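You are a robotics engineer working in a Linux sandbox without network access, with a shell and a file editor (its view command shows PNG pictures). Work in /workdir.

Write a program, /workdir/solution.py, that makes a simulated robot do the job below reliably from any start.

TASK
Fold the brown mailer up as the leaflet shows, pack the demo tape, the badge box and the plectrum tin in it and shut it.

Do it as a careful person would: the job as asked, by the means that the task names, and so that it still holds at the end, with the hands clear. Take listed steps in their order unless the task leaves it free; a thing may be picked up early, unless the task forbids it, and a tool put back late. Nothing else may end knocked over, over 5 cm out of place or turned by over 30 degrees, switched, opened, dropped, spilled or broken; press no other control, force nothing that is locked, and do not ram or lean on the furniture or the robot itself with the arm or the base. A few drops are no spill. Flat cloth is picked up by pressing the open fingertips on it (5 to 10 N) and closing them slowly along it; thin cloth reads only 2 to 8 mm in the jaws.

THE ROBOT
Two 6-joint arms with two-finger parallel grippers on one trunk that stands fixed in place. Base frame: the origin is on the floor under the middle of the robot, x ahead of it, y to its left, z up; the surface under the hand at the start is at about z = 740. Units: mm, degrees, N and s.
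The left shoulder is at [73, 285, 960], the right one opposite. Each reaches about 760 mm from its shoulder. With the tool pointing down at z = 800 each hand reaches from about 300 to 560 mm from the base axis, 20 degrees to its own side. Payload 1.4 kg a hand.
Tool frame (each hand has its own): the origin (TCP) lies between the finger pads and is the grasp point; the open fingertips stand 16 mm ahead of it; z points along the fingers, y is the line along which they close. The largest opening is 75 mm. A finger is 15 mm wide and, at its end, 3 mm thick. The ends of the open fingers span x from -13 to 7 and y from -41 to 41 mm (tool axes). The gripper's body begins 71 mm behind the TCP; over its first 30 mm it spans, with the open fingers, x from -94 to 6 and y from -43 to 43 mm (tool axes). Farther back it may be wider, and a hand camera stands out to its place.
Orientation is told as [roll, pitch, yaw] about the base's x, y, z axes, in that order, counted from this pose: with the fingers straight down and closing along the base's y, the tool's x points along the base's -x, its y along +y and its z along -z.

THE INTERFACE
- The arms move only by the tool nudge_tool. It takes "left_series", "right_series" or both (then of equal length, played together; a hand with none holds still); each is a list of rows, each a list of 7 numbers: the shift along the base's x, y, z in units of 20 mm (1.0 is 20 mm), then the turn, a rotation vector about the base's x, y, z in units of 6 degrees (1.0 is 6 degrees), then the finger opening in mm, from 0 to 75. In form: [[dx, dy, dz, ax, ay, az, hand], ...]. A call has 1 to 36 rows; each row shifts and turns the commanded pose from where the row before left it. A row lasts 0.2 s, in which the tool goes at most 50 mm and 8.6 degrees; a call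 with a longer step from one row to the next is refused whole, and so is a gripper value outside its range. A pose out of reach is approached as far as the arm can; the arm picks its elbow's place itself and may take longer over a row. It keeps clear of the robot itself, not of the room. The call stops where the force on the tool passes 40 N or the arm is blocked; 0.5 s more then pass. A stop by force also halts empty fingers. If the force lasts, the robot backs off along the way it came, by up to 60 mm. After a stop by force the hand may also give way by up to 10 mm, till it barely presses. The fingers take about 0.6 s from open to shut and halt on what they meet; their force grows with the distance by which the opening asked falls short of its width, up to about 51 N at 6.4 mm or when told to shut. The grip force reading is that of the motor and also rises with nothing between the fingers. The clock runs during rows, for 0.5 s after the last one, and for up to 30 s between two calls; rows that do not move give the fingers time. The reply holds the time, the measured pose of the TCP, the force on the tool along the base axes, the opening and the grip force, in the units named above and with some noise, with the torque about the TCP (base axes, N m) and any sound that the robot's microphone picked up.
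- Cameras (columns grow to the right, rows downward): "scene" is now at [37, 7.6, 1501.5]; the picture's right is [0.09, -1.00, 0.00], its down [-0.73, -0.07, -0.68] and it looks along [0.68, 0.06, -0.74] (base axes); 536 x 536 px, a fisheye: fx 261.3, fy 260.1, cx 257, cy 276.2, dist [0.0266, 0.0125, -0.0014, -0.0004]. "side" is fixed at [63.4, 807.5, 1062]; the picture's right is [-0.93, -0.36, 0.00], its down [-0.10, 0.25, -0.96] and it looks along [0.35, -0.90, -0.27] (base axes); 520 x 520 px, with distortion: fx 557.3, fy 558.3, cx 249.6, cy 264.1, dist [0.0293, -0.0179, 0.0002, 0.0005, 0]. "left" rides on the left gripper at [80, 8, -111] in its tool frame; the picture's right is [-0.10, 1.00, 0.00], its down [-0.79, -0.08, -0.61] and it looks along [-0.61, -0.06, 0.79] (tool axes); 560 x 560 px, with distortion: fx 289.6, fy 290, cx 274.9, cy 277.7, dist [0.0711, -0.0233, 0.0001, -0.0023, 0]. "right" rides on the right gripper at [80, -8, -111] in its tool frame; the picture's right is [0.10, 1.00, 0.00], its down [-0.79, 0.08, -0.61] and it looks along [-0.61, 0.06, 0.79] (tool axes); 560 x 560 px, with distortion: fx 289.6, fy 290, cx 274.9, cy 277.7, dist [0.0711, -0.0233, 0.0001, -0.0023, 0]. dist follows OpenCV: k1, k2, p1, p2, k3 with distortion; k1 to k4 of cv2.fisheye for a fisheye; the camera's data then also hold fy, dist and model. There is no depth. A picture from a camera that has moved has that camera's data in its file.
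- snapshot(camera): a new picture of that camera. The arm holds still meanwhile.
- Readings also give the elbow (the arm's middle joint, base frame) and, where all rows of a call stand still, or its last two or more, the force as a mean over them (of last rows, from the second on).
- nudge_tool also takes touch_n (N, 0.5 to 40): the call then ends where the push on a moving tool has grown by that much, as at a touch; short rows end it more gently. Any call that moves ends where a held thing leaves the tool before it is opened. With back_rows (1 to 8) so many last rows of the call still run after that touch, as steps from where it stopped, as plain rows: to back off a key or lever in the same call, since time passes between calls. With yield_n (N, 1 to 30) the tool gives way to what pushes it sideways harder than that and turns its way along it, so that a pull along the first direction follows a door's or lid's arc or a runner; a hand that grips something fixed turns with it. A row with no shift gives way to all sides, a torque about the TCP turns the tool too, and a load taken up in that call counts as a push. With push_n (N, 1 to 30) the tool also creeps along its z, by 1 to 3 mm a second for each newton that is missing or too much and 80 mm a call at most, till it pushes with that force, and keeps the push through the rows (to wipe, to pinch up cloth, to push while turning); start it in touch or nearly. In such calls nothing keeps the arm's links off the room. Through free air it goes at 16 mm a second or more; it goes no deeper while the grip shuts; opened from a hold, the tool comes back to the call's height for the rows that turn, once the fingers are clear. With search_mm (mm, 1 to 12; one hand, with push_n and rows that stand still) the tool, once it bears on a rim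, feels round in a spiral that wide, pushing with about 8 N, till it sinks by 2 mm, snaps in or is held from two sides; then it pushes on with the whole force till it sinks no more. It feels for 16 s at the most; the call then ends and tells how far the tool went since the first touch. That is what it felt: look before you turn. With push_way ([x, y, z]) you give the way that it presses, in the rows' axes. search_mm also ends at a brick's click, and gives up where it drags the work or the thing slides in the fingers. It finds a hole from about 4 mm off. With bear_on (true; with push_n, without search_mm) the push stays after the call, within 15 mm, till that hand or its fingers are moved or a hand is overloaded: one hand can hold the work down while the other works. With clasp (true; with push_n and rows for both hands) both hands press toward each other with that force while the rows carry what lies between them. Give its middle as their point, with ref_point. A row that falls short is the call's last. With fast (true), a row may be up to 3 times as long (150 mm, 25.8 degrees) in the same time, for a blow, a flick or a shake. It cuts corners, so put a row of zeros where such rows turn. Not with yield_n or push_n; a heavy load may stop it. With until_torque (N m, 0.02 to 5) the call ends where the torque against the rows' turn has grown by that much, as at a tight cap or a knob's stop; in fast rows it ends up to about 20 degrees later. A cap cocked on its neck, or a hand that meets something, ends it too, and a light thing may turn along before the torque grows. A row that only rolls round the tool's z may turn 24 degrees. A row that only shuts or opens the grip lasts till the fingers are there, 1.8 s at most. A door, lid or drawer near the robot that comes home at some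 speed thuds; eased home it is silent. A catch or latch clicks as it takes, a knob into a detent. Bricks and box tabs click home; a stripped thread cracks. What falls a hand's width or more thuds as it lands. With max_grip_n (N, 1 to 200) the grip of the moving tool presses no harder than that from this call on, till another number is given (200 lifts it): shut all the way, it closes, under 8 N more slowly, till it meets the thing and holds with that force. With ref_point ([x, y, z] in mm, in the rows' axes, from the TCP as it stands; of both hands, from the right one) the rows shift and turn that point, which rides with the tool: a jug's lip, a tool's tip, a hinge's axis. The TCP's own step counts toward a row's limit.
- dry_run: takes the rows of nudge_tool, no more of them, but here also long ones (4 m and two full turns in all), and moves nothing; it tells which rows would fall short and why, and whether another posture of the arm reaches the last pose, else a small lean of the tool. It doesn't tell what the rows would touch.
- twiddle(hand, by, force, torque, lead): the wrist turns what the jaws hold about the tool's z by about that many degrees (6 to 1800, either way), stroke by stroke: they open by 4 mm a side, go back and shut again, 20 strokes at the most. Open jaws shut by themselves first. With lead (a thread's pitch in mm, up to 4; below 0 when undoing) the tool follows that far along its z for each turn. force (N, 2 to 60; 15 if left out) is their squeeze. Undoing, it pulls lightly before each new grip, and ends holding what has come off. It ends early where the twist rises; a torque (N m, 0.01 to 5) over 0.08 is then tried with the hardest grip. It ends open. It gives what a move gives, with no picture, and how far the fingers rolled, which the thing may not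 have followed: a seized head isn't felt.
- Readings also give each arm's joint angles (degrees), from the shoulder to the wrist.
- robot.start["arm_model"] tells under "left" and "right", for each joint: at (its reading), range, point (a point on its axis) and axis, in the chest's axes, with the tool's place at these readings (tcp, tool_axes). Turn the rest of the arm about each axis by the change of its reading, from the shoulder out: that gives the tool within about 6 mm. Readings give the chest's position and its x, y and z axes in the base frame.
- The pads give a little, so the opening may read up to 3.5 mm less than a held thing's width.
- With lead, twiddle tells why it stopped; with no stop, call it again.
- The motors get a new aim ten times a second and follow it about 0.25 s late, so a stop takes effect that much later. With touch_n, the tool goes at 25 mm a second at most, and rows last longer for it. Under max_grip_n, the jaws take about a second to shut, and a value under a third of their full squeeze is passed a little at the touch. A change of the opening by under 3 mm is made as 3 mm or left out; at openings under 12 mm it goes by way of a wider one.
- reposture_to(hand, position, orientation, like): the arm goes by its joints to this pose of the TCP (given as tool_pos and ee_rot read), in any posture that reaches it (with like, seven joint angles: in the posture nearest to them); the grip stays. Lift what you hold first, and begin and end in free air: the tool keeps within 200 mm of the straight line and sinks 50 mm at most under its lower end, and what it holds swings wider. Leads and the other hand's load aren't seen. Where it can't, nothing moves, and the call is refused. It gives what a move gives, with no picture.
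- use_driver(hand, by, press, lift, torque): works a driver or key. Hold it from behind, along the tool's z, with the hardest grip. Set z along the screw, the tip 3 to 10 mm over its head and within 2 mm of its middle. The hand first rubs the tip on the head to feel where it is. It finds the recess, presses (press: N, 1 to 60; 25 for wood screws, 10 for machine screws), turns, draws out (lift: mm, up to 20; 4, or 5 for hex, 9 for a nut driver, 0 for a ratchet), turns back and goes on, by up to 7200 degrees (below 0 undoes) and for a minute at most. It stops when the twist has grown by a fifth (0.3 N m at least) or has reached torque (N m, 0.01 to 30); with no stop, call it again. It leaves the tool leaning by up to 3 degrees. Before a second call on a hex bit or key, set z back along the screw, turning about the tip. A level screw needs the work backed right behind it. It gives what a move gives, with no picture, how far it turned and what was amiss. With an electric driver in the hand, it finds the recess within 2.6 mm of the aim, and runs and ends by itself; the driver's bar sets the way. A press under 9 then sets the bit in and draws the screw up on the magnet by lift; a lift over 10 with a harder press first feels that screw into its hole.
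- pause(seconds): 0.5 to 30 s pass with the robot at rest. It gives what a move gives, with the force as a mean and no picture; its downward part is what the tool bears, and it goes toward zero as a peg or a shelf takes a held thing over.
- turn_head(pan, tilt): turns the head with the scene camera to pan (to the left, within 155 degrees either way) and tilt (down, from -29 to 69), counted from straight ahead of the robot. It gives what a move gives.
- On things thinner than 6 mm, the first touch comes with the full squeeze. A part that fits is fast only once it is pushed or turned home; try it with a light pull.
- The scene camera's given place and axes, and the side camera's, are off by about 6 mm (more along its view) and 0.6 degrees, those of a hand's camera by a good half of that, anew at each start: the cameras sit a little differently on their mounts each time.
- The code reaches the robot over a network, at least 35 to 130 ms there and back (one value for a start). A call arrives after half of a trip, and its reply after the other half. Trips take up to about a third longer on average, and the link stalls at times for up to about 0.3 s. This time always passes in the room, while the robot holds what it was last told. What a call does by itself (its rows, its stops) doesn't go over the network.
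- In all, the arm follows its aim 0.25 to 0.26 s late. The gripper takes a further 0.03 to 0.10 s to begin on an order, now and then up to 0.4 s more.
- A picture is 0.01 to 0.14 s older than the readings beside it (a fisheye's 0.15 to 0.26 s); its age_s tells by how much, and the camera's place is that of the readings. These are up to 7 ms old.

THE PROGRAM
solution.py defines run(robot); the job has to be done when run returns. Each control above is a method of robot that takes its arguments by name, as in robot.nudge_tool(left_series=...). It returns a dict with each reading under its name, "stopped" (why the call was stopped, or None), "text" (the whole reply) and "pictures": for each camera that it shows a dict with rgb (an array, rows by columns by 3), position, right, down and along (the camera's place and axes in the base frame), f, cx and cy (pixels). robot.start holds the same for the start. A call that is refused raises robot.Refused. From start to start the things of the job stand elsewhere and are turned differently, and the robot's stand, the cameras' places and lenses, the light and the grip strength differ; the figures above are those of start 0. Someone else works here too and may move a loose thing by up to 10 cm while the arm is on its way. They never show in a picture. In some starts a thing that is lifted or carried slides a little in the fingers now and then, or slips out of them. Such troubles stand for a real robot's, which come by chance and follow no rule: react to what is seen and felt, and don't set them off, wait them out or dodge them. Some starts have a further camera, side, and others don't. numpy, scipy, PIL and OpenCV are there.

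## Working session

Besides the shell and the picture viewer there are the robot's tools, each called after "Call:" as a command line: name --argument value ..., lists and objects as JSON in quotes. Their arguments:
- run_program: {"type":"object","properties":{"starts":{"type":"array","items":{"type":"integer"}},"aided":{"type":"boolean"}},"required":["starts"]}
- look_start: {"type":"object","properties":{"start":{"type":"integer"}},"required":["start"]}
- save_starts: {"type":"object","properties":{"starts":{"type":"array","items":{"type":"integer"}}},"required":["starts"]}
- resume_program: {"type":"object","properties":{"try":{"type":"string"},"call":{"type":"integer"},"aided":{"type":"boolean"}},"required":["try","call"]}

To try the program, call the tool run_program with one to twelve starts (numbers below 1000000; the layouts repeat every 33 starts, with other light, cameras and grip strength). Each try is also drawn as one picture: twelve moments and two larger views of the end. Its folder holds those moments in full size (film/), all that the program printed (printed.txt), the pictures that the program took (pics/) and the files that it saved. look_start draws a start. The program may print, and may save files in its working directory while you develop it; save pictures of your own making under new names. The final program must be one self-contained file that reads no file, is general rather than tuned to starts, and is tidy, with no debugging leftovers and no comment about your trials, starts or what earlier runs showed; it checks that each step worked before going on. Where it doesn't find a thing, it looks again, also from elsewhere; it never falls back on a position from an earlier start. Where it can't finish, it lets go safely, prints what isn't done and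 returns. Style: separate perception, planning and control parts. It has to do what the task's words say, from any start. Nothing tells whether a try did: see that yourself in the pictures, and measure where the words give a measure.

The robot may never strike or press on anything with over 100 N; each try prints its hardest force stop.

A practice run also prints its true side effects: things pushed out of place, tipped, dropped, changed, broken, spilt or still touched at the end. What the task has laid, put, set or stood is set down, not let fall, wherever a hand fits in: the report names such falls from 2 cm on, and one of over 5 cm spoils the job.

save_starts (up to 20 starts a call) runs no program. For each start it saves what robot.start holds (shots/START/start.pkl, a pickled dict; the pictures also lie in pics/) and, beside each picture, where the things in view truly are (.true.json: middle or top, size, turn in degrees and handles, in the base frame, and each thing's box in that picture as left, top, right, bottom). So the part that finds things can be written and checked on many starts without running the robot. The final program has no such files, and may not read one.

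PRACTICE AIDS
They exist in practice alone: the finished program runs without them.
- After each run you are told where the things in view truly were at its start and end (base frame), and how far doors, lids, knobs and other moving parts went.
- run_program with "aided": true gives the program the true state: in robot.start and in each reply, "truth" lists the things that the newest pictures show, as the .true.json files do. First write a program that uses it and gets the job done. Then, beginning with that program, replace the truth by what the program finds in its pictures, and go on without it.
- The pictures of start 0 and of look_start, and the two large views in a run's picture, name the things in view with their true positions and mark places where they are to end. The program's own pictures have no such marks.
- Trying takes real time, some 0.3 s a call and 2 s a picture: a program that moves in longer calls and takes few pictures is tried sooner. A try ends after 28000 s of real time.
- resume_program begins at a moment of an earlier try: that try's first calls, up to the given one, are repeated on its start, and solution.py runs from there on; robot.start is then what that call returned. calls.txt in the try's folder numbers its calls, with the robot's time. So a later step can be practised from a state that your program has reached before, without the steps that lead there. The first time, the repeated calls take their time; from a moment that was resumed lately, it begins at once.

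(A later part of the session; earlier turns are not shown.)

```bash
cd /workdir; cat src/c_plan.py
```

```text
# ======================================================================================
# Planning: free moves, and the strokes that push, fold and carry
# ======================================================================================


@dataclass
class Way:
    """A pose for the fingertips, and how to get there.

    With pad (1 or -1) the pose is that of the finger on this side of the tool's y. On the way the hand comes to
    exert the torque and the force, the latter at the point `at` if that is given. step is in mm a row.
    """
    p: np.ndarray
    R: np.ndarray
    opening: float = None
    force: np.ndarray = field(default_factory=ZERO.copy)
    torque: np.ndarray = field(default_factory=ZERO.copy)
    at: np.ndarray = None
    pad: float = 0
    step: float = 30
    rows: int = None

    def but(self, shift=ZERO, **changes):
        return replace(self, p=self.p + shift, **changes)

    def back(self, distance, **changes):
        return self.but(-distance * self.R[:, 2], **changes)

    def raised(self, height):
        return self.but(max(height - self.p[2], 0) * UP)

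    def centred(self):
        """The same pose, told by the middle between the fingertips."""
        return self.but(-self.pad * self.opening / 2 * self.R[:, 1], pad=0) if self.pad else self


def pad_toward(R, way):
    """Which finger of a tool stands toward this way."""
    return np.sign(R[:, 1] @ way)


def leaning(angle, toward, upright=UP):
    c, n = cos_sin(angle)
    return c * upright + n * toward


def at_ease(hand, p, tilt):
    """The pose at p with the fingers down, tilted away from the shoulder."""
    return Way(vec(*p), rot_z(heading(p - shoulder(hand))) @ rot_y(-tilt) @ TOOL_DOWN)


def leeway(hand, *ways):
    """How freely an arm takes these poses: degrees to a joint's limit, or mm from its camera to the robot's stand."""
    def one(way):
        camera = way.p + way.R @ (88, 0, -138)
        return min(reach_margin(hand, way.p, way.R), max(camera[0] - 176, camera[2] - 863))
    return min(one(way.centred()) for way in ways)


def stowed(hand):
    """Out of the head camera's view of the table."""
    return at_ease(hand, vec(330, 400 * SIDE[hand], 1100), 30)


def watching(hand):
    """With the hand's camera on the middle of the table."""
    return Way(vec(380, 240 * SIDE[hand], 980), tool_axes(vec(0, 0.78 * SIDE[hand], 0.62), vec(-1, 0, 0)))


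def peering(box):
    """With the right hand's camera looking down into the box."""
    return Way(box.at('base', 40, -30, 190), tool_axes(box.way('base', 0.25, 0, 1), box.way('base', 0.3, -1)))


def searching(hand):
    """Poses from which a hand's camera sees its half of the table from several sides."""
    spots = [at_ease(hand, vec(x, y * SIDE[hand], 960), tilt) for x, y, tilt in ((400, 480, 5), (440, 180, 10))]
    return [spot.but(R=spot.R @ rot_z(roll)) for spot in spots for roll in (0, 80, -80)]


def calibration_views(hand, centre, count, seed):
    """Varied poses, well above the table, in which the hand's camera looks at a spot; near ones follow each other."""
    random, views = np.random.default_rng(seed), []
    while len(views) < count:
        p = random.uniform((300, -60, 850), (520, 260, 900)) * (1, SIDE[hand], 1)
        lean, camera = (rot_z(angle)[:, 0] for angle in random.uniform(0, 360, 2))
        R = tool_axes(leaning(random.uniform(0, 65), lean), camera)
        eye, sight = p + R @ (80, 0, -127), R @ (-0.61, 0, 0.79)
        if sight[2] > -0.6 or eye[2] < 880 or eye[0] < 200 or (p + R @ (-95, 0, -64))[2] < 840:
            continue
        if np.linalg.norm(eye + sight * (TABLE - eye[2]) / sight[2] - centre) < 110 and reach_margin(hand, p, R) > 12:
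            views.append(Way(p, R, 75))
    ordered = [stowed(hand)]
    while views:
        distances = [abs(posture(hand, view) - posture(hand, ordered[-1])).max() for view in views]
        ordered.append(views.pop(np.argmin(distances)))
    return ordered[1:]


def posture(hand, way):
    return inverse(hand, way.p - way.R @ TIP, way.R, stretch=True)


def glide(hand, start, end, straight):
    """Poses a row apart, in which the joints turn evenly; with straight the fingertips keep to a line."""
    first, last = posture(hand, start), posture(hand, end)
    count = 1 + int(max(np.linalg.norm(end.p - start.p) / 40, np.linalg.norm(last - first) / 8))
    ways = []
    for share in np.arange(1, count) / count:
        p, R = forward(hand, first + share * (last - first))
        ways.append(Way(start.p + share * (end.p - start.p) if straight else p + R @ TIP, R, rows=1))
    return ways + [Way(end.p, end.R, rows=1)]


PANEL_POINTS = {name: np.vstack([np.argwhere(raster[::9, ::9])[:, ::-1] * 9 - Rim.RASTER, PANELS[name][3]])
                for name, raster in RIM.rasters.items()}
ITEM_POINTS = np.mgrid[-0.5:0.5:9j, -0.5:0.5:5j, 0.3:1:4j].reshape(3, -1).T
LEAFLET = 675


def mailer_points(mailer):
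    frames = {name: mailer.frame(name) for name in PANELS}
    return np.vstack([p + PANEL_POINTS[name] @ R[:, :2].T for name, (R, p) in frames.items()])


class Room:
    """What an arm keeps clear of: the table, the leaflet at its back, the work and the balls of the other arm."""

    def __init__(self, mailers, items, balls):
        points = [*map(mailer_points, mailers), *(item.at(ITEM_POINTS) for item in items)]
        self.work, self.balls = cKDTree(np.vstack([ZERO, *points])), balls

    def clearance(self, hand, way, opening):
        balls = arm_balls(hand, posture(hand, way), opening)
        centres = balls[:, :3]
        gaps = (self.work.query(centres)[0], centres[:, 2] - TABLE,
                np.maximum(LEAFLET - centres[:, 0], centres[:, 2] - 1000),
                (cdist(centres, self.balls[:, :3]) - self.balls[:, 3]).min(1))
        return (np.min(gaps, 0) - balls[:, 3]).min()

    def risk(self, hand, path, opening):
        """Zero for a path that keeps its distance, or at least gains it as it leaves its ends."""
        gaps = np.array([self.clearance(hand, way, opening) for way in path])
        leeways = np.array([leeway(hand, way) for way in path])
        rows = np.arange(len(path))
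        wanted = np.minimum(np.minimum(gaps[0] + 4 * rows, gaps[-1] + 4 * rows[::-1]), 20) - 2
        cramped = np.maximum(min(leeways[0], leeways[-1], 4) - leeways, 0)
        return (np.maximum(wanted - gaps, 0) ** 2).sum() + 100 * cramped.sum()

    def route(self, hand, start, end):
        """Ways that lead through free air from one pose to another."""
        opening = start.opening if end.opening is None else end.opening
        end = end.but(opening=opening).centred()
        aside = at_ease(hand, vec(340, 330 * SIDE[hand], 980), 15)
        detours = [[], *([start.raised(height), end.raised(height)] for height in (860, 930, 1000, 1060)), [aside],
                   [start.raised(930), aside, end.raised(930)], [start.back(60), aside, end.back(60)]]
        best, least = None, np.inf
        for detour, straight in itertools.product(detours, (True, False)):
            knots = [start, *detour, end]
            path = [way for a, b in zip(knots, knots[1:]) for way in glide(hand, a, b, straight)]
            risk = self.risk(hand, [start, *path], max(start.opening, opening))
            if risk < least:
                best, least = path, risk
            if least == 0:
                break
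        best[len(best) // 3].opening = opening
        return best + best[-1:]


def pressing(spot, force):
    """Come down on a spot with shut fingers and hold it down."""
    return [spot.but(100 * UP, opening=0), spot.but(10 * UP), spot.but(step=4), spot.but(force=-force * UP, rows=3)]


def flat_station(side):
    """Where the blank lies while its long walls are folded: its front toward the hand at that side."""
    return 370, -105 * side, -90 + 87 * side


def box_station(x):
    """Where the box stands from then on: its front toward the robot."""
    return x, 0, -90


def offset_from(mailer, station):
    """Distance and turn by which the mailer is off a station."""
    return np.linalg.norm(mailer.pos[:2] - station[:2]), abs(wrap(mailer.yaw - station[2]))


def slid(blank, station, share):
    """The flat blank on its way to a station: it gets there before it has turned all the way."""
    return blank.placed(*blank.toward(station, min(1.6 * share, 1)).pos[:2], blank.toward(station, share).yaw)


class Shove:
    """Two fingertips on the table, in opposite corners of the blank's outline, slide it toward a station."""
    CORNERS = [(vec(0, -125), vec(0, -1))] + [
        (vec(s * x, y), vec(s * u, v)) for s in BOX_SIDES
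        for x, y, u, v in ((145, -63, 0.7, -0.7), (145, 63, 0.7, 0.7), (103, 134, 0.97, 0.25), (81, 240, 0.8, 0.6))]

    def __init__(self, blank, station):
        self.blank, self.station = blank, station
        choices = itertools.product(itertools.permutations(self.CORNERS, 2), (1, 0.7, 0.45, 0.25))
        corners, share = max(choices, key=lambda choice: self.rating(*choice))
        self.result = slid(blank, station, share)
        distance, turn = offset_from(self.result, (*blank.pos[:2], blank.yaw))
        shares = np.linspace(0, share, 3 + int(max(distance / 10, turn / 4)))
        self.approach, self.phases = {}, [{}, {}, {}]
        for hand, corner in zip(SIDE, corners):
            start, end = (self.finger(hand, corner, s, gap) for s, gap in ((0, 18), (share, 9)))
            track = [self.finger(hand, corner, s, -8) for s in shares]
            self.approach[hand] = [start.but(70 * UP, opening=0), start.but(10 * UP),
                                   start.but(force=-2.5 * UP, step=4)]
            self.phases[0][hand] = [track[0].but(force=-2.5 * UP, step=8)]
            self.phases[1][hand] = [b.but(force=0.75 * unit(b.p - a.p + 1e-6) - 2.5 * UP, rows=1)
                                    for a, b in zip(track, track[1:])]
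            self.phases[2][hand] = [end.but(rows=2), end.but(90 * UP)]

    def finger(self, hand, corner, share, gap=0):
        p = slid(self.blank, self.station, share).at('base', *(corner[0] + gap * corner[1]), -CARD / 2)
        return at_ease(hand, p, np.interp(np.linalg.norm((p - shoulder(hand))[:2]), (400, 600), (4, 35)))

    def rating(self, corners, share):
        (left, left_out), (right, right_out) = corners
        if min(unit(left - right) @ left_out, unit(right - left) @ right_out) < 0.7:
            return -np.inf
        worst = 20
        for s in (0, share / 2, share):
            a, b = (self.finger(hand, corner, s, 9) for hand, corner in zip(SIDE, corners))
            worst = min(worst, leeway('left', a, a.but(70 * UP)), leeway('right', b, b.but(70 * UP)),
                        (min(a.p[0], b.p[0]) - 240) / 2, (a.p[1] - b.p[1] - 150) / 4)
        return worst + 30 * share if worst > 6 else worst - 100


class FrontFold:
    """A pad catches the front wall's cut edge and lifts it; the shut fingers then get under it and fold it over."""
    HEIGHT = 73

    def __init__(self, blank, side):
        self.blank, self.x = blank, -30 * side
        self.outward, self.camera = blank.way('base', 0, -1), blank.way('base', -side, 0)
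        self.hinge = blank.at('base', self.x, -56.5, -CARD / 2)
        holder = tool_axes(leaning(40, blank.way('base', -0.25 * side, 1)), vec(-1, 0, 0))
        self.hold = pressing(Way(blank.at('base', -self.x, 8, CARD / 2), holder), 22)
        edge, under = self.edge, self.under
        self.approach = [edge(0, 14, height=80, opening=75)]
        self.catch = [edge(0, 14, height=14, step=20), edge(0, 12, height=-1.5, step=5),
                      edge(0, 0, 2, height=-1.5, step=6), edge(0, 0, 7, height=-1, rows=2)]
        self.lift = [edge(8.25 * k, 0, 7, min(1.8 * k, 4.5), rows=1) for k in (1, 2, 3, 4)]
        self.lower = [edge(20, 0, 4.9, 2.2, rows=1), edge(8, 0, 2.3, rows=1), edge(8, 16, rows=2)]
        self.start_over = [edge(33, 16, rows=2)]
        self.fold = [[under(12, 95, 50, opening=0, rows=7), under(5, 85, 55), under(7, 62, 55, step=8)],
                     [under(*key, rows=2) for key in ((20, 58, 55, 1), (35, 55, 55, 2.5), (50, 55, 50, 3.5),
                                                      (70, 55, 45, 4), (90, 55, 40, 4))],
                     [under(angle, 55, 38, 4, rows=2) for angle in (110, 130, 145)],
                     [under(162, 55, 38, 4, rows=3)]]
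        self.leave = [under(angle, 55, 38, force, rows=2) for angle, force in ((140, 2), (115, 1), (90, 0), (70, 0))]
        self.leave.append(under(70, 100, 38))

    def tool(self, lean):
        return tool_axes(leaning(lean, self.outward), self.camera)

    def edge(self, angle, gap, push=0.0, lift=0.0, height=0.0, **how):
        radial, R = leaning(90 - angle, self.outward), self.tool(10)
        return Way(self.hinge + (self.HEIGHT + gap) * radial + height * UP, R, pad=pad_toward(R, self.outward),
                   force=lift * leaning(-angle, self.outward) - push * radial, **how)

    def under(self, angle, radius, lean, force=0.0, **how):
        wall = self.blank.bent({'front': angle})
        return Way(wall.at('front', self.x, -56.5 - radius, -4), self.tool(lean),
                   force=force * wall.way('front', 0, 0, 1), **how)

    def edge_caught(self, pad):
        """Whether the pad, which now is at this place, has stayed on the edge."""
        return np.linalg.norm(pad - self.hinge) > self.HEIGHT - 13


class BackFold:
    """One hand tips the blank by its front wall so that the other gets a finger under the lid and takes hold of it.

    That hand then folds the back wall over while the first one holds the base down.
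    """

    def __init__(self, mailer, side):
        self.mailer, self.side = mailer, side
        self.hold = pressing(Way(mailer.at('base', 0, -20, CARD / 2), tool_axes(
            leaning(10, mailer.way('base', -1.15 * side, -1)), mailer.way('base', -side, 0))), 22)
        self.R = self.on_lid(45, 0).R
        self.pad = pad_toward(self.R, -UP)
        anchor = self.anchor = self.on_front(mailer)
        self.tip_up = [anchor.but(step=15), self.on_front(mailer.tipped(('outer', side), 12)).but(force=UP, rows=4)]
        self.set_down = [anchor.but(rows=4), anchor.but(rows=1), anchor.but(opening=50, rows=3), anchor.but(60 * UP)]
        self.approach = [self.under(275, 90, opening=75)]
        self.scoop = [self.under(262, 22), self.under(255, 13, step=8), self.under(205, 13, step=15)]
        self.take = [*(self.on_lid(angle, 0.35 * angle).but(R=self.R, pad=self.pad) for angle in (10, 22)),
                     self.bend(35, 12).but(pad=self.pad), self.bend(38, 10).but(pad=self.pad, opening=0, rows=5)]
        self.fold = [[self.bend(*key)] for key in ((55, -5, 1), (75, -24, 2), (95, -46, 3), (110, -62, 3),
                                                   (122, -74, 1))]
        self.overfold = [[self.bend(*key)] for key in ((130, -90, 0), (140, -76, 4), (146, -70, 8))]
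        self.ease = [self.on_lid(*key).but(force=-2 * UP) for key in ((130, -66), (110, -58), (85, -48))]
< truncated lines 303-403 >
....roll, self.astride
        self.pad = pad_toward(side_tool(mailer, side, 0, 18), mailer.way('base', -side, 0))
        self.fold = [[push(20, 12, 55, 0.5, -5, 18), push(42, 15, 50, 1, 5, 25), push(66, 16, 38, 1.2, 15, 35),
                      push(85, 22, 25, 1.2, opening=56, pad=self.pad, rows=6)],
                     [push(89, 48, 16, 1.5, pad=self.pad), push(89, 70, 10, 2.5, pad=self.pad)],
                     [roll(3, 42, 6, 4), roll(20, 42, 3, 1), roll(40, 44), roll(58, 50)]]
        self.squeeze = [[astride(24, 26, 1)], [astride(34, 0)]]
        self.push_home = [[astride(28, 0, rows=2)], [astride(18, 0, 8)], [astride(17, 0, 18)]]
        self.leave = [astride(17, 0), astride(18, 30), astride(95, 30, rows=None)]

    def far_side(self, mailer):
        s = -self.side
        if mailer.angles['inner', s] > 60:
            return Way(mailer.at('base', 87.3 * s, -5, 42), side_tool(mailer, s, 0, 20))
        c, n = cos_sin(28)
        return Way(*mailer.bent({('back ear', s): 90}).pinch(('back ear', s), (117 * s, 105), (s * n, c), (s, 0)))

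    def under(self, x, height, **how):
        return Way(self.mailer.at('base', x * self.side, -5, height), side_tool(self.mailer, self.side, 55, 18), **how)

    def push(self, outer, curl, outward, force, y=22, frontward=45, **how):
        """A finger on the inner wall; curl is the sum of the angles of the two creases above the outer wall."""
        s, top = self.side, min(0.7 * curl, 70)
        shape = self.mailer.bent({('outer', s): outer, ('top', s): top, ('inner', s): curl - top})
        return Way(shape.at(('inner', s), 215.5 * s, y, -CARD), side_tool(shape, s, outward, frontward),
                   force=force * shape.way(('inner', s), 0, 0, 1), **how)

    def roll(self, dip, radius, outward=0, gap=0):
        """One finger on the inner wall as it dips into the box, the other behind the outer wall."""
        c, n = cos_sin(dip)
        x = 84.5 - radius * c - CARD / 2 * n
        return Way(self.mailer.at('base', x * self.side, 22, 76 - radius * n + CARD / 2 * c),
                   side_tool(self.mailer, self.side, outward, 45), 92 + gap - x, -3 * c * UP, pad=self.pad, rows=3)

    def astride(self, height, opening, force=0, rows=3):
        x = 91.8 - max(opening, 9) / 2
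        return Way(self.mailer.at('base', x * self.side, 22, height), side_tool(self.mailer, self.side, 0, 45), opening,
                   -force * UP, at=self.mailer.at('base', 87 * self.side, -40, 75), rows=rows)


class WallHold:
    """A hand takes a finished side wall from the front, draws the box to its station and holds it down."""
    STATION = box_station(425)

    def __init__(self, box, side):
        self.result = box.placed(*self.STATION)
        first, last = (Way(m.at('base', 87.3 * side, -12, 56), side_tool(m, side, 0, 52)) for m in (box, self.result))
        away = 45 * (UP + self.result.way('base', 0, -1))
        self.approach = [first.but(away, opening=45), first.but(step=15)]
        self.take = [first.but(opening=0, rows=3)]
        self.hold = [last.but(step=12), last.but(force=-16 * UP, at=self.result.at('base', 72 * side, 0, 48), rows=4)]
        self.leave = [last.but(rows=3), last.but(opening=45, rows=3), last.but(away)]


def lid_tool(box, side, lid):
    """Orientation that comes at the lid from one side, in its plane."""
    c, n = cos_sin(68)
    shape = box.bent({'lid': lid})
    return tool_axes(shape.way('lid', side * n, c), shape.way('lid', side * c, -n))


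class LidLift:
    """The shut fingers get behind the lid, which lies back, and push it nearly upright."""

    def __init__(self, box, side, top):
        R = lid_tool(box, side, 0)

        def behind(angle, force):
            shape = box.bent({'lid': angle})
            return Way(shape.at('lid', 98 * side, 192, -5), R, force=force * shape.way('lid', 0, 0, 1), rows=2)

        self.approach = [Way(box.at('base', 180 * side, 140, 130), R, 0), Way(box.at('base', 170 * side, 140, 100), R),
                         Way(box.at('base', 98 * side, 140, 100), R)]
        self.push = [behind(-45, 0.5), behind(-30, 1.5), behind(-15, 2), behind(top, 2.3)]
        self.leave = [behind(top - 12, 1), behind(top - 27, 0)]
        self.leave.append(self.leave[-1].but(box.way('base', 80 * side, 0), rows=None))


class WingFold:
    """One finger swings a wing of the lid forward; the other comes behind the lid, and they squeeze the wing over."""

    def __init__(self, box, side):
        lid = box.angles['lid']
        R = lid_tool(box, side, max(lid + 5, -3))
        pad = pad_toward(R, box.way('lid', 0, 0, 1))

        def at(x, z, opening=None, wing=0, force=0.0, give=0, rows=None):
            shape = box.bent({('wing', side): wing, 'lid': lid + give})
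            return Way(shape.at('lid', x * side, 176, z), R, opening, force * shape.way(('wing', side), 0, 0, 1),
                       pad=pad, rows=rows)

        self.approach = [at(172, -15, 62), at(126, -12)]
        self.fold = [[at(126, 0, force=0.5, rows=2), at(122, 20, None, 25, 1.5, 12, 3)],
                     [at(112, 40, None, 50, 2, 14, 3)],
                     [at(95, 48, None, 70, 2.5, 10, 2), at(80, 45, None, 88, 2.5, 4, 2)],
                     [at(55, 36, 42, 120, 2.5, rows=4)], [at(40, 17, 20, 150, 2.5, rows=4)]]
        self.leave = [at(55, 36, 42, 120, 1, rows=3), at(80, 45, 62, rows=3), at(110, 45), at(172, 45)]


class FlapFold:
    """A hand takes the tuck flap by its faces and bends it forward."""

    def __init__(self, box, side):
        self.box, self.side = box, side
        grip = self.held(0, 18)
        around = Way(self.held(box.angles['lid'], box.angles['flap']).p, grip.R)
        self.approach = [around.back(55, opening=70), around.but(step=15)]
        self.take = [grip.but(opening=0, rows=5)]
        self.fold = [[self.bend(*key)] for key in ((-8, 50), (-20, 80), (-30, 100), (-40, 116))]
        self.ease = [self.held(-30, 90), self.held(-20, 68)]

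    def held(self, lid, flap):
        c, n = cos_sin(31)
        shape = self.box.bent({'lid': lid, 'flap': flap})
        return Way(*shape.pinch('flap', (30 * self.side, 268), (self.side * n, c), (self.side, 0)))

    def bend(self, lid, flap):
        """The grip at these angles, with the load that both creases take there."""
        shape = self.box.bent({'lid': lid, 'flap': flap})
        flap_moment = 0.0035 * min(flap, 20 + 0.344 * flap)
        lid_moment = 0.0037 * max(lid - self.box.angles['lid'], 0.344 * lid - 20)
        return self.held(lid, flap).but(force=(lid_moment - flap_moment) / 0.11 * shape.way('lid', 0, 0, 1),
                                        torque=flap_moment * shape.way('base', 1, 0),
                                        at=shape.at('lid', 20 * self.side, 239))


class Closing:
    """The open fingers straddle the lid's edge: one curls the flap in behind the front wall, one presses the lid down.

    The other hand bears on the far side wall's top meanwhile, with the notch between its fingertips.
    """

    def __init__(self, box, side):
        self.box, self.side = box, side
        notch = Way(box.at('base', -89 * side, -15, 69), side_tool(box, -side, 55, 45))
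        self.hold = [notch.back(60, opening=16), notch.back(14), notch.but(2 * UP, step=5),
                     notch.but(force=-18 * UP, rows=3)]
        self.unhold = [notch.but(rows=2), notch.back(60), notch.back(60).but(box.way('base', -90 * side, 0, 60))]
        self.pad = pad_toward(self.tool(0), box.way('base', 0, -1))
        lid, flap = box.angles['lid'], box.angles['flap']
        on_flap, on_lid = self.on_flap, self.on_lid
        tilt = max(range(14, 45, 5), key=lambda t: min(leeway(HAND_AT[side], on_flap(lid, flap, t, gap=30)), 15))
        self.approach = [on_flap(lid, flap, tilt, gap=30), on_flap(lid, flap, tilt, 0.5, step=8)]
        keys = ((min(lid + 9, 5), flap + 8, tilt - 2), (20, flap + 10, 3), (32, flap + 8, -5), (41, flap + 8))
        self.swing = [[on_flap(*key, down=1.5, step=12)] for key in keys if key[0] > lid]
        self.tuck = [[on_flap(*key[:2], down=2.2, inward=key[2], rows=3)]
                     for key in ((41, 85, 0.8), (42, 100, 1.7), (45, 114, 2.5), (53, 115, 2.5), (60, 115, 2.5))]
        self.tuck += [[on_lid(68, 17, 51, 3)], [on_lid(76, 5, 54, 3.5)]]
        self.spread = [on_lid(78, 2, 75, 3.5)]
        self.press = [[on_lid(90, 2, 75, 5)], [on_lid(90, 2, 75, 8)]]
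        self.leave = [on_lid(90, 2, 75, 0), on_lid(90, 2, 75, 0).but(70 * UP, rows=7)]

    def tool(self, frontward):
        own_side = self.box.way('base', self.side, 0)
        return tool_axes(leaning(28, own_side, leaning(frontward, self.box.way('base', 0, -1))), own_side)

    def contacts(self, lid, flap, gap=0):
        shape, x = self.box.bent({'lid': lid, 'flap': flap}), -12 * self.side
        return shape.at('flap', x, 285, -CARD / 2 - gap), shape.at('lid', x, 193, -CARD / 2)

    def on_flap(self, lid, flap, frontward=None, down=0.0, inward=0.0, gap=0, **how):
        """The front finger on the flap. Without frontward the other one lies on the lid."""
        front, rear = self.contacts(lid, flap, gap)
        opening = 75
        if frontward is None:
            frontward, opening = lid - 90 + flap / 2, min(np.linalg.norm(front - rear), 75)
        return Way(front, self.tool(frontward), opening, self.box.way('base', 0, inward, -down), pad=self.pad, **how)

    def on_lid(self, lid, frontward, opening, down):
        return Way(self.contacts(lid, 0)[1], self.tool(frontward), opening, -down * UP, pad=-self.pad, rows=3)


@dataclass
class Berth:
    """A thing's place in the box, and the grip in which a hand takes it there."""
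    hand: str
    spot: tuple
    yaw: float
    lean: float
    opening: float

    def item(self, name, box):
        return Item(name, box.at('base', *self.spot, CARD / 2), box.yaw + self.yaw)


BERTHS = {BADGE: Berth('right', (29, -16), 90, 15, 58), TIN: Berth('right', (-30, -15), 90, 15, 50),
          TAPE: Berth('left', (0, 31), 0, 18, 27)}
CARRY_HEIGHT = 32


def grip_on(item, turn, lean):
    """Fingertip pose on a thing, with the camera and the wrist's lean toward its heading plus turn."""
    toward = rot_z(item.yaw + turn)[:, 0]
    height = item.size[2] - (22 if item.name == TAPE else 12) + max(abs(lean) - 20, 0) / 8
    return Way(item.foot + height * UP, tool_axes(leaning(lean, toward), toward))


class Carry:
    """A thing is looked at, taken, carried low and level, and set down."""

    def __init__(self, hand, item, goal, turn, lean):
        self.hand, self.item, self.goal, self.turn, self.lean = hand, item, goal, turn, lean
        self.grip, self.place = grip_on(item, turn, lean), grip_on(goal, turn, lean)
        self.hover = self.grip.but(65 * UP, opening=75)
        tilt = rotation(30 * (item.name == TAPE) * rot_z(item.yaw)[:, 0])
        self.look = self.grip.but(R=tilt @ self.grip.R).back(80, opening=75)
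        self.take = [self.hover, self.grip.but(20 * UP), self.grip.but(step=8)]
        self.lift = [self.grip.but(CARRY_HEIGHT * UP, step=10)]
        self.track = self.level_track(self.place)
        self.lower = [self.place.but(12 * UP, step=15), self.place.but(step=5), self.place.but(force=-UP, rows=2)]
        self.leave = [self.place.but(opening=75, rows=4), self.place.but(80 * UP, step=20)]

    def level_track(self, end):
        turn = wrap(self.goal.yaw - self.item.yaw)
        return [Way(self.grip.p + share * (end.p - self.grip.p) + CARRY_HEIGHT * UP, rot_z(share * turn) @ self.grip.R,
                    step=22) for share in (1 / 3, 2 / 3, 1)]

    def from_place(self, item):
        """The same carry, of the thing as it has been seen from close by."""
        return Carry(self.hand, item, self.goal, self.turn, self.lean)

    def leeway(self):
        return leeway(self.hand, self.look, self.hover, self.grip, *self.track, self.place, self.leave[-1])


class Packing(Carry):
    """A carry that ends in the box. It comes in over the side wall, in front of the lid's wings."""

    def __init__(self, item, box):
        berth, self.box = BERTHS[item.name], box
        super().__init__(berth.hand, item, berth.item(item.name, box), 180, berth.lean)
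        lane = self.place.but(box.way('base', 0, -20 - berth.spot[1]))
        beside = lane.but(box.way('base', -225 * SIDE[berth.hand] - berth.spot[0], 0))
        self.track = [*self.level_track(beside), beside.but(105 * UP, step=20), lane.but(105 * UP, step=20),
                      self.place.but(92 * UP, step=15)]
        self.leave = [self.place.but(opening=berth.opening, rows=4), self.place.but(110 * UP, step=15)]
        self.exit = [lane.but(130 * UP), beside.but(140 * UP)]

    def from_place(self, item):
        return Packing(item, self.box)


def plan_packing(item, box):
    """The easier way of packing a thing from where it stands, or None. The tape's label stays toward the robot."""
    flips = (0,) if item.name == TAPE else (0, 180)
    plan = max((Packing(replace(item, yaw=item.yaw + flip), box) for flip in flips), key=Carry.leeway)
    return plan if plan.leeway() > 5 else None


def out_of_the_way(item, swept):
    """Whether a thing stands clear of the points that the mailer sweeps, and of where the hands work on it."""
    gap = cKDTree(swept[:, :2]).query(item.at(ITEM_POINTS)[:, :2])[0].min()
    return gap > 45 and abs(item.foot[1]) > 450


def parking_spots(item, others, swept):
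    """Places at the table's end from which a thing can be packed later, the nearest first."""
    side, box = SIDE[BERTHS[item.name].hand], Mailer(*WallHold.STATION)
    yaws = (-45, -65, -25) if item.name == TAPE else (0, -30)
    spots = [Item(item.name, vec(x, y * side, TABLE), yaw) for x in range(335, 540, 40) for y in (470, 535)
             for yaw in yaws]
    spots = [spot for spot in spots if all(np.linalg.norm(spot.foot - other.foot) > 92 for other in others)
             and out_of_the_way(spot, swept) and plan_packing(spot, box)]
    return sorted(spots, key=lambda spot: np.linalg.norm(spot.foot - item.foot))


def plan_parking(item, spots, room):
    """The easiest carry of a thing to one of the spots, or None."""
    hand, best, best_rating = BERTHS[item.name].hand, None, -np.inf
    turns, flips = ((0, 180), (0,)) if item.name == TAPE else ((0, 90, 180, 270), (0, 180))
    for turn, lean in itertools.product(turns, (0, 15, -15, 30, -28, 45)):
        grip = grip_on(item, turn, lean)
        if leeway(hand, grip) < 3:
            continue
        crowded = max(4 - room.clearance(hand, grip.but(10 * UP), 75), 0)
        for (rank, spot), flip in itertools.product(enumerate(spots[:6]), flips):
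            plan = Carry(hand, item, replace(spot, yaw=spot.yaw + flip), turn, lean)
            free = plan.leeway()
            rating = min(free, 20) - abs(lean) / 10 - 4 * (turn % 180 > 0) - rank / 2 - 2 * crowded
            if free > 3 and rating > best_rating:
                best, best_rating = plan, rating
    return best
```

```bash
cd /workdir; cat src/d_control.py; cat dev/hook.py; cat mk.sh
```

```text
# ======================================================================================
# Control: from ways to rows of commands, and from replies to poses and pictures
# ======================================================================================


class Trouble(Exception):
    """Something did not go as planned."""


@dataclass
class Aim:
    """What an arm is asked for in one row. p and R are the true pose of the TCP, q the readings that give it."""
    p: np.ndarray
    R: np.ndarray
    q: np.ndarray
    flanks: np.ndarray
    opening: float
    load: np.ndarray
    command: tuple


def finger_point(pad, opening):
    return TIP + (0, pad * opening / 2, 0)


class Arm:
    """One arm. Its joints are soft and sticky, so its commands lead the aim by what friction and load take up."""
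    FRICTION = vec(0.23, 0.74, 0.5, 0.36, 0.46, 0.36)
    STIFFNESS = vec(85, 85, 85, 11, 11, 11)

    def __init__(self, hand, start):
        self.hand, self.errors = hand, ArmErrors(hand)
        self.read(start)
        camera, (p, R) = Camera(start['pictures'][hand]), self.pose
        self.mount, self.axes = (camera.pos - p) @ R, R.T @ camera.R
        self.aim = Aim(p, R, self.q, np.zeros(6), self.width, np.zeros(6), self.pose)
        self.rebase()

    def read(self, reply):
        turn = Rotation.from_euler('xyz', reply[self.hand + '_ee_rot'], degrees=True).as_matrix()
        self.pose = vec(*reply[self.hand + '_tool_pos']), turn @ TOOL_DOWN
        self.q = inverse(self.hand, *self.pose, stretch=True)
        self.width = reply[self.hand + '_width']

    def rebase(self):
        """Take the pose that the arm stands in as its aim, with no load."""
        p, R = self.errors.true_pose(self.q, self.aim.flanks)
        self.aim = replace(self.aim, p=p, R=R, q=self.q, load=np.zeros(6))

    def finger(self, pad=0):
        """Where the fingertips, or one of them, truly are."""
        p, R = self.errors.true_pose(self.q, self.aim.flanks)
        return p + R @ finger_point(pad, self.width)

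    def here(self):
        return Way(self.aim.p + self.aim.R @ TIP, self.aim.R, self.aim.opening)

    def balls(self):
        balls = arm_balls(self.hand, self.q, self.width)
        balls[:, :3] += self.errors.true_pose(self.q, self.aim.flanks)[0] - self.pose[0]
        return balls

    def shot(self, camera):
        R = camera.R @ self.axes.T
        q = inverse(self.hand, camera.pos - R @ self.mount, R, stretch=True)
        return Shot(self.hand, camera, q, self.aim.flanks, self.mount, self.axes)

    def plan(self, ways):
        """The aims of the rows that lead through these ways."""
        aims, lead = [self.aim], np.zeros(6)
        for way in ways:
            first = aims[-1]
            last_opening = first.opening if way.opening is None else way.opening
            lever = ZERO if way.at is None else way.at - way.p
            last_load = np.r_[way.force, way.torque + np.cross(lever, way.force) / 1000]
            start, turn = first.p + first.R @ finger_point(way.pad, first.opening), rotvec_of(way.R @ first.R.T)
            count = way.rows or 1 + int(max(np.linalg.norm(way.p - start) / way.step, np.linalg.norm(turn) / 7.5))
            for share in np.arange(1, count + 1) / count:
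                opening = first.opening + share * (last_opening - first.opening) if way.pad else last_opening
                point, R = finger_point(way.pad, opening), rotation(share * turn) @ first.R
                p, load = start + share * (way.p - start) - R @ point, first.load + share * (last_load - first.load)
                motion = (self.errors.readings_for(p, R, aims[-1].flanks) - aims[-1].q) / 0.15
                flanks, lead = np.clip(aims[-1].flanks + motion, -1, 1), np.clip(lead + motion, -1, 1)
                q = self.errors.readings_for(p, R, flanks)
                give = np.degrees(joint_torques(self.hand, q, load[:3], load[3:], point) / self.STIFFNESS)
                command = np.clip(q + self.FRICTION * lead + give, JOINT_RANGE[:, 0] + 1.5, JOINT_RANGE[:, 1] - 1.5)
                reached = self.errors.true_pose(np.clip(q, *JOINT_RANGE.T), flanks)[0]
                if np.linalg.norm(reached - p) > 15:
                    raise Trouble(f'the {self.hand} hand does not reach {np.round(p)}')
                aims.append(Aim(p, R, q, flanks, opening, load, forward(self.hand, command)))
        return aims[1:]

    def in_short_steps(self, aims):
        """These aims with more put between, so that no row is longer than the robot takes."""
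        steps, (p, R) = [], self.aim.command
        for aim in aims:
            shift, turn = aim.command[0] - p, rotvec_of(aim.command[1] @ R.T)
            count = 1 + int(max(np.linalg.norm(shift) / 49.5, np.linalg.norm(turn) / 8.55))
            steps += [replace(aim, command=(p + shift * k / count, rotation(turn * k / count) @ R))
                      for k in range(1, count + 1)]
            p, R = aim.command
        return steps

    def rows(self, aims):
        commands = [self.aim.command] + [aim.command for aim in aims]
        return [np.r_[(p - before) / 20, rotvec_of(R @ turned.T) / 6, np.clip(aim.opening, 0, 75)].tolist()
                for (before, turned), (p, R), aim in zip(commands, commands[1:], aims)]


class Body:
    """The robot: both arms, the head's camera and the microphone."""
    MOST_ROWS = 36

    def __init__(self, robot):
        self.robot = robot
        self.arms = {hand: Arm(hand, robot.start) for hand in SIDE}
        self.head_pose, self.tints, self.clicks = None, {}, 0

    def call(self, control, **arguments):
        try:
            reply = getattr(self.robot, control)(**arguments)
        except self.robot.Refused as refusal:
            raise Trouble(f'{control} was refused: {refusal}') from None
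        self.clicks += reply['text'].count('click')
        if 'left_tool_pos' in reply:
            for arm in self.arms.values():
                arm.read(reply)
        return reply

    def move(self, ways, settle=1, carrying=False, **options):
        """Play the ways of one hand or both, and stand for some rows at the end.

        Card that shifts in the jaws halts a call as if it had left them; unless a thing is carried, the move goes on.
        """
        todo = {hand: self.arms[hand].plan(series) for hand, series in ways.items()}
        for _ in range(20):
            todo = {hand: self.arms[hand].in_short_steps(aims) for hand, aims in todo.items()}
            length, settle = max(map(len, todo.values())) + settle, 0
            todo = {hand: aims + aims[-1:] * (length - len(aims)) for hand, aims in todo.items()}
            series = {hand + '_series': self.arms[hand].rows(aims[:self.MOST_ROWS]) for hand, aims in todo.items()}
            reply = self.call('nudge_tool', **series, **options)
            stopped = reply['stopped'] or ('a pose is out of reach' if 'out of reach' in reply['text'] else '')
            row = re.search(r'row (\d+)', stopped)
            played = min(int(row[1]) if row else self.MOST_ROWS, length)
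            for hand, aims in todo.items():
                self.arms[hand].aim = aims[played - 1]
            todo = {hand: aims[played:] for hand, aims in todo.items()}
            if stopped:
                todo = {hand: todo.get(hand) or [arm.aim] for hand, arm in self.arms.items()}
                for arm in self.arms.values():
                    arm.aim = replace(arm.aim, command=arm.pose)
                if carrying or 'held thing' not in stopped:
                    break
            elif played == length:
                return
        for arm in self.arms.values():
            arm.rebase()
        raise Trouble(stopped)

    def wait(self, seconds):
        self.call('pause', seconds=seconds)

    def camera(self, name):
        """A new picture, at the pose that the robot gives for its camera."""
        return Camera(self.call('snapshot', camera=name)['pictures'][name], self.tints.get(name))

    def view(self, name):
        """A new picture, at its camera's true pose and with the arms masked."""
        camera = self.camera(name)
        if name in self.arms:
            camera = camera.posed(*self.arms[name].errors.camera_pose(self.arms[name].shot(camera)))
        elif self.head_pose:
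            camera = camera.posed(*self.head_pose)
        for arm in self.arms.values():
            camera.hide(arm.balls())
        return camera


# ---------------------------------------------------------------- development hook
import pickle,builtins,time,glob,inspect,traceback,types
np.set_printoptions(precision=1,suppress=True,linewidth=200)
_LOG=open('log.txt','w')
def print(*a,**k): builtins.print(*a,**k,file=_LOG,flush=True)
NAMES={'front':'front wall','back':'back wall','lid':'lid','flap':'tuck flap'}
for s_,n_ in ((1,'right'),(-1,'left')):
    for k_,v_ in {'front ear':'front ear','back ear':'back ear','outer':'outer wall','top':'wall top','inner':'inner wall','wing':'lid wing'}.items(): NAMES[k_,s_]=n_+' '+v_
def short(k): return k if isinstance(k,str) else k[0].replace('front ','f').replace('back ','b')+'+-'[k[1]<0]
I=lambda v:'('+','.join('%.0f'%x for x in v)+')'
H=types.SimpleNamespace(n=0,T={},seen=set(),off=np.zeros(3),shown={},clock=0,looks=[],states=[],job=None,text='',t0=time.time(),used=[])
def truth():
    t=H.T['brown mailer']; return Mailer(t['centre'][0]+H.off[0],t['centre'][1]+H.off[1],t['yaw']+H.off[2],{k:H.T[n]['now'] for k,n in NAMES.items() if n in H.T})
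def changes():
    if not H.T: return ''
    m=truth(); t=H.T['brown mailer']; a={short(k):round(v) for k,v in m.angles.items()}
    a['@']='%d,%d,%d'%(*t['centre'][:2],t['yaw'])+(' T%d'%t['tilt'] if t['tilt'] else '')
    for n in SIZES:
        if n in H.T: u=H.T[n]; a[n[:3]]='%d,%d,%d,%d'%(*u['centre'],u['yaw'])+(',T%d'%u['tilt'] if u['tilt'] else '')
    old,H.shown=H.shown,a
    return ' '.join(f'{k}={v}' for k,v in a.items() if old.get(k,0)!=v)
def caller():
    fs=[f for f in inspect.stack(0) if isinstance(f.frame.f_locals.get('self'),Job) and f.function not in ('play','visit','<lambda>','<dictcomp>')]
    if not fs: return ''
    src=SRC[fs[0].lineno-1]; k=re.findall(r'(?:stroke|plan|hold)\.(?!hand)(\w+)',src)
    return k[-1] if k else fs[0].function
try: SRC=open(__file__).read().split('\n')
except Exception: SRC=['']*5000
_call=Body.call
def call(self,control,**kw):
    r=_call(self,control,**kw); H.n+=1; H.clock=r.get('clock',H.clock)
    for t in r.get('truth',[]): H.T[t['name'].replace('brown mailer ','')]=t
    H.text+=' '.join(l[-100:] for l in r['text'].split('\n') if 'reach' in l or 'heard' in l)+(' <%s>'%r['stopped'][:110] if r['stopped'] else '')
    if 'left_force' in r: H.r=r
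    return r
Body.call=call
_move=Body.move
def move(self,ways,*a,**kw):
    H.text=''
    try: _move(self,ways,*a,**kw)
    finally:
        c=caller(); ch=changes()
        if c!='pose_both' and H.job.body.head_pose or ch or H.text:
            m=truth() if H.T else H.job.mailer or Mailer(0,0,0); out=[]
            for h,w in ways.items():
                arm=self.arms[h]; p=arm.finger(w[-1].pad); R=arm.errors.true_pose(arm.q,arm.aim.flanks)[1]
                out.append(f"{h[0]}{I(m.local(p))} F{I(H.r[h+'_force']@m.R)} e{I((p-w[-1].p)@m.R)} r{I(rotvec_of(R@w[-1].R.T)@m.R)} w{arm.width:.1f}")
            print(H.n,c,*(out if c!='pose_both' else []),ch,H.text)
Body.move=move
_view=Body.view
def view(self,name):
    cam=_view(self,name); cam.meta=dict(n=H.n,name=name,pos=cam.pos,R=cam.R,tint=cam.tint,balls=np.vstack([a.balls() for a in self.arms.values()])); return cam
Body.view=view
plain=lambda m:(*m.pos[:2],m.yaw,dict(m.angles))
def keep(**k):
    H.looks.append(k); pickle.dump(H.looks,open('looks.pkl','wb'))
_read=read_mailer
def read_mailer(guesses,cameras,ranges,*a,**kw):
    t0=time.process_time(); fit=_read(guesses,cameras,ranges,*a,**kw); f=fit.mailer; c=caller(); line=f'{H.n} {c.upper()} {fit.matched}/{fit.expected}={fit.share:.2f} {time.process_time()-t0:.1f}s'
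    if not H.T:
        keep(kind=c,guesses=[plain(g) for g in guesses],ranges=ranges,cams=[k.meta for k in cameras],truth=None,got=plain(f))
        print(line,I((*f.pos[:2],f.yaw)),*[f'{short(k)}={f.angles[k]:.0f}' for k in ranges]); return fit
    m=truth(); d=(f.pos-m.pos)[:2]; dy=wrap(f.yaw-m.yaw); da={k:f.angles[k]-m.angles[k] for k in PANELS}
    keep(kind=c,guesses=[plain(g) for g in guesses],ranges=ranges,cams=[k.meta for k in cameras],truth=plain(m),got=plain(f))
    bad=np.linalg.norm(d)>7 or abs(dy)>4 or fit.share<FAIR_FIT or any(abs(da[k])>14 for k in ranges if k[0] not in ('top','inner'))
    print(line,'d',I((*d,dy)),*[f'{short(k)}{v:+.0f}' for k,v in da.items() if k in ranges or abs(v)>6],'FIX'*bool(bad and FIX)+'BAD'*bool(bad and not FIX),changes())
    if bad and FIX: fit=Fit(m,fit.cameras,fit.information,100,100)
    return fit
_find=find_item
def find_item(cam,name,near=None,**kw):
    it=_find(cam,name,near,**kw); t=H.T.get(name); keep(kind='item',name=name,cams=[cam.meta],truth=t,off=H.off,near=near)
    if t:
        true=Item(name,vec(t['centre'][0]+H.off[0],t['centre'][1]+H.off[1],TABLE),t['yaw'])
        print(H.n,'ITEM',name,cam.meta['name'],'none' if it is None else I((*(it.foot-true.foot)[:2],wrap(it.yaw-true.yaw,360 if name==TAPE else 180))),changes())
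        if it is None and FIX and near is not None and not t['tilt']: it=true; print('FIX')
    else: print(H.n,'ITEM',name,cam.meta['name'],'none' if it is None else I((*it.foot[:2],it.yaw)))
    return it
_inbox=seen_in_box
def seen_in_box(cam,name,box):
    s=_inbox(cam,name,box); t=H.T.get(name); keep(kind='inbox',name=name,cams=[cam.meta],truth=t,off=H.off,box=plain(box))
    if t:
        m=truth(); l=m.local(vec(*t['centre'])+(*H.off[:2],0)); inside=bool((abs(l[:2])<(84,55)).all()); print(H.n,'INBOX',name,s,I(l),round(wrap(t['yaw']-m.yaw,180)),t['tilt'],'FIX'*(s!=inside and FIX))
        if FIX: s=inside
    else: print(H.n,'INBOX',name,s)
    return s
_cal=calibrate
def calibrate(blank,shots):
    e,b,c=_cal(blank,shots)
    if H.T: H.off=np.zeros(3); m=truth(); H.off=vec(*(b.pos-m.pos)[:2],0)
    print(H.n,'CAL',c,H.off,*[f"{h} {x.terms['zero']} {x.terms['shift']}" for h,x in e.items()]); return e,b,c
def freeze(job,i):
    arms={h:dict(change=np.concatenate(list(a.errors.terms.values()))-ArmErrors.TYPICAL,aim=dict(vars(a.aim)),rest={k:getattr(a,k) for k in ('mount','axes','pose','q','width')}) for h,a in job.arms.items()}
    H.states.append(dict(n=H.n,clock=H.clock,step=job.steps()[i][0],mailer=job.mailer and plain(job.mailer),items={n:(t.foot,t.yaw) for n,t in job.items.items()},side=job.side,locked=set(job.locked),head=job.body.head_pose,tints=dict(job.body.tints),arms=arms,T=dict(H.T),off=H.off))
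    pickle.dump(H.states,open('steps.pkl','wb'))
def thaw(robot):
    real=robot.start; job=Job(types.SimpleNamespace(start=pickle.load(open('/workdir/shots/0/start.pkl','rb')))); job.body.robot=robot
    f=sorted(glob.glob('/workdir/runs/'+RESUME[0]+'*/steps.pkl'))[-1]; S=[s for s in pickle.load(open(f,'rb')) if s['n']==RESUME[1]][0]
    job.mailer=Mailer(*S['mailer']); job.items={n:Item(n,*t) for n,t in S['items'].items()}; job.side=S['side']; job.locked=S['locked']; job.body.head_pose=S['head']; job.body.tints=S['tints']
    for h,a in job.arms.items(): d=S['arms'][h]; a.errors=ArmErrors(h,d['change']); a.aim=Aim(**d['aim']); vars(a).update(d['rest'])
    H.n,H.T,H.off=S['n'],S['T'],S['off']; print('resumed',f,S['step']); return job,[n for n,_ in job.steps()].index(S['step'])
def run(robot):
    job,first=thaw(robot) if robot.start.get('clock',1)>0 else (Job(robot),0); H.job=job
    try:
        for i,(name,step) in enumerate(job.steps()):
            if i<first: continue
            freeze(job,i); print(f'== {H.n} {name} sim {H.clock:.0f} real {time.time()-H.t0:.0f}')
            if name==STOP: break
            step()
        else: print('ALL DONE')
    except Trouble as e: print('GIVING UP',name,e)
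    except Exception: print('CRASH',traceback.format_exc())
    job.stand_clear(); job.body.view('scene'); H.shown={}; print('END',changes(),f'sim {H.clock:.0f} real {time.time()-H.t0:.0f}')
# usage: sh mk.sh [FIX=True STOP=None RESUME=None ...]   |   sh mk.sh final
cd /workdir; cat src/[a-e]_*.py > solution.py
if [ "$1" != final ]; then cat dev/hook.py >> solution.py; printf 'FIX=True\nSTOP=None\nRESUME=None\n' >> solution.py; for a in "$@"; do echo "$a" >> solution.py; done; fi
python3 -m py_compile solution.py; wc -l solution.py
```

```bash
cd /workdir; sed -n '/== 59/,$p' runs/070_start4/log.txt | cut -c1-220 | head -40
```

```text
== 59 make room for it sim 90 real 129
61 ITEM badge box scene (-2,-2,2) 
63 ITEM plectrum tin scene (-0,-2,-1) 
65 ITEM demo tape scene (-0,5,4) 
66 look l(416,-116,115) F(0,0,1) e(1,1,-1) r(0,0,-0) w75.1  
67 ITEM demo tape left (-3,0,1) 
68 take l(423,-150,46) F(-1,0,-1) e(0,1,-1) r(-0,0,-0) w75.1  
69 grip l(423,-149,46) F(0,0,-1) e(-0,2,-1) r(0,0,0) w55.1  
70 carry l(424,-151,79) F(0,0,-1) e(0,0,0) r(-0,0,-0) w0.0  
Starting over: the left hand has no hold of the demo tape.
71 back_out l(423,-150,137) F(-0,-0,-0) e(-0,2,-2) r(0,-0,-0) w0.0  
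73 ITEM demo tape scene (-1,5,3) 
74 look l(415,-116,114) F(0,-2,2) e(-0,0,-1) r(0,0,-0) w75.1  
75 ITEM demo tape left (-2,1,1) 
76 take l(424,-150,45) F(-1,0,0) e(1,1,-1) r(-0,0,0) w75.1  
77 grip l(425,-149,46) F(1,2,0) e(1,2,-1) r(0,-0,0) w45.1  
78 carry l(424,-150,77) F(-0,1,-2) e(1,1,-1) r(0,-0,0) w0.4 dem=441,376,775,-56 
Starting over: the left hand has no hold of the demo tape.
79 back_out l(424,-150,137) F(0,2,1) e(1,1,-2) r(0,-0,0) w0.0  
81 ITEM demo tape scene (-2,4,1) 
82 look l(416,-115,114) F(-1,0,0) e(-1,1,-1) r(0,-0,0) w74.7  
83 ITEM demo tape left (-3,1,0) 
84 take l(424,-152,45) F(1,-1,-0) e(1,0,-2) r(0,0,-0) w74.7  
85 grip l(424,-151,45) F(-0,1,-1) e(1,1,-2) r(0,0,0) w54.8  
86 carry l(425,-152,78) F(0,1,-1) e(1,-0,-1) r(0,-0,0) w0.0  
Starting over: the left hand has no hold of the demo tape.
87 back_out l(424,-151,136) F(0,2,-1) e(1,1,-3) r(0,-0,0) w0.0  
89 ITEM demo tape scene (-2,4,2) 
90 look l(418,-115,113) F(0,0,0) e(2,1,-3) r(0,0,-0) w75.1  
91 ITEM demo tape left (-3,1,0) 
92 take l(424,-151,44) F(0,-0,1) e(0,1,-3) r(0,-0,0) w75.1  
93 grip l(424,-151,44) F(0,2,1) e(1,1,-2) r(0,-0,0) w50.0  
94 carry l(424,-152,77) F(0,1,-1) e(0,-0,-1) r(0,-0,0) w0.0  
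Starting over: the left hand has no hold of the demo tape.
95 back_out l(424,-150,136) F(-0,0,-1) e(1,1,-3) r(0,-0,0) w0.0  
97 ITEM demo tape scene (-1,5,4) 
GIVING UP make room for it it did not work in 4 attempts
END @=448,-73,111 dem=441,376,775,-56 bad=223,-347,749,157 ple=409,-310,748,-97 sim 163 real 205
```

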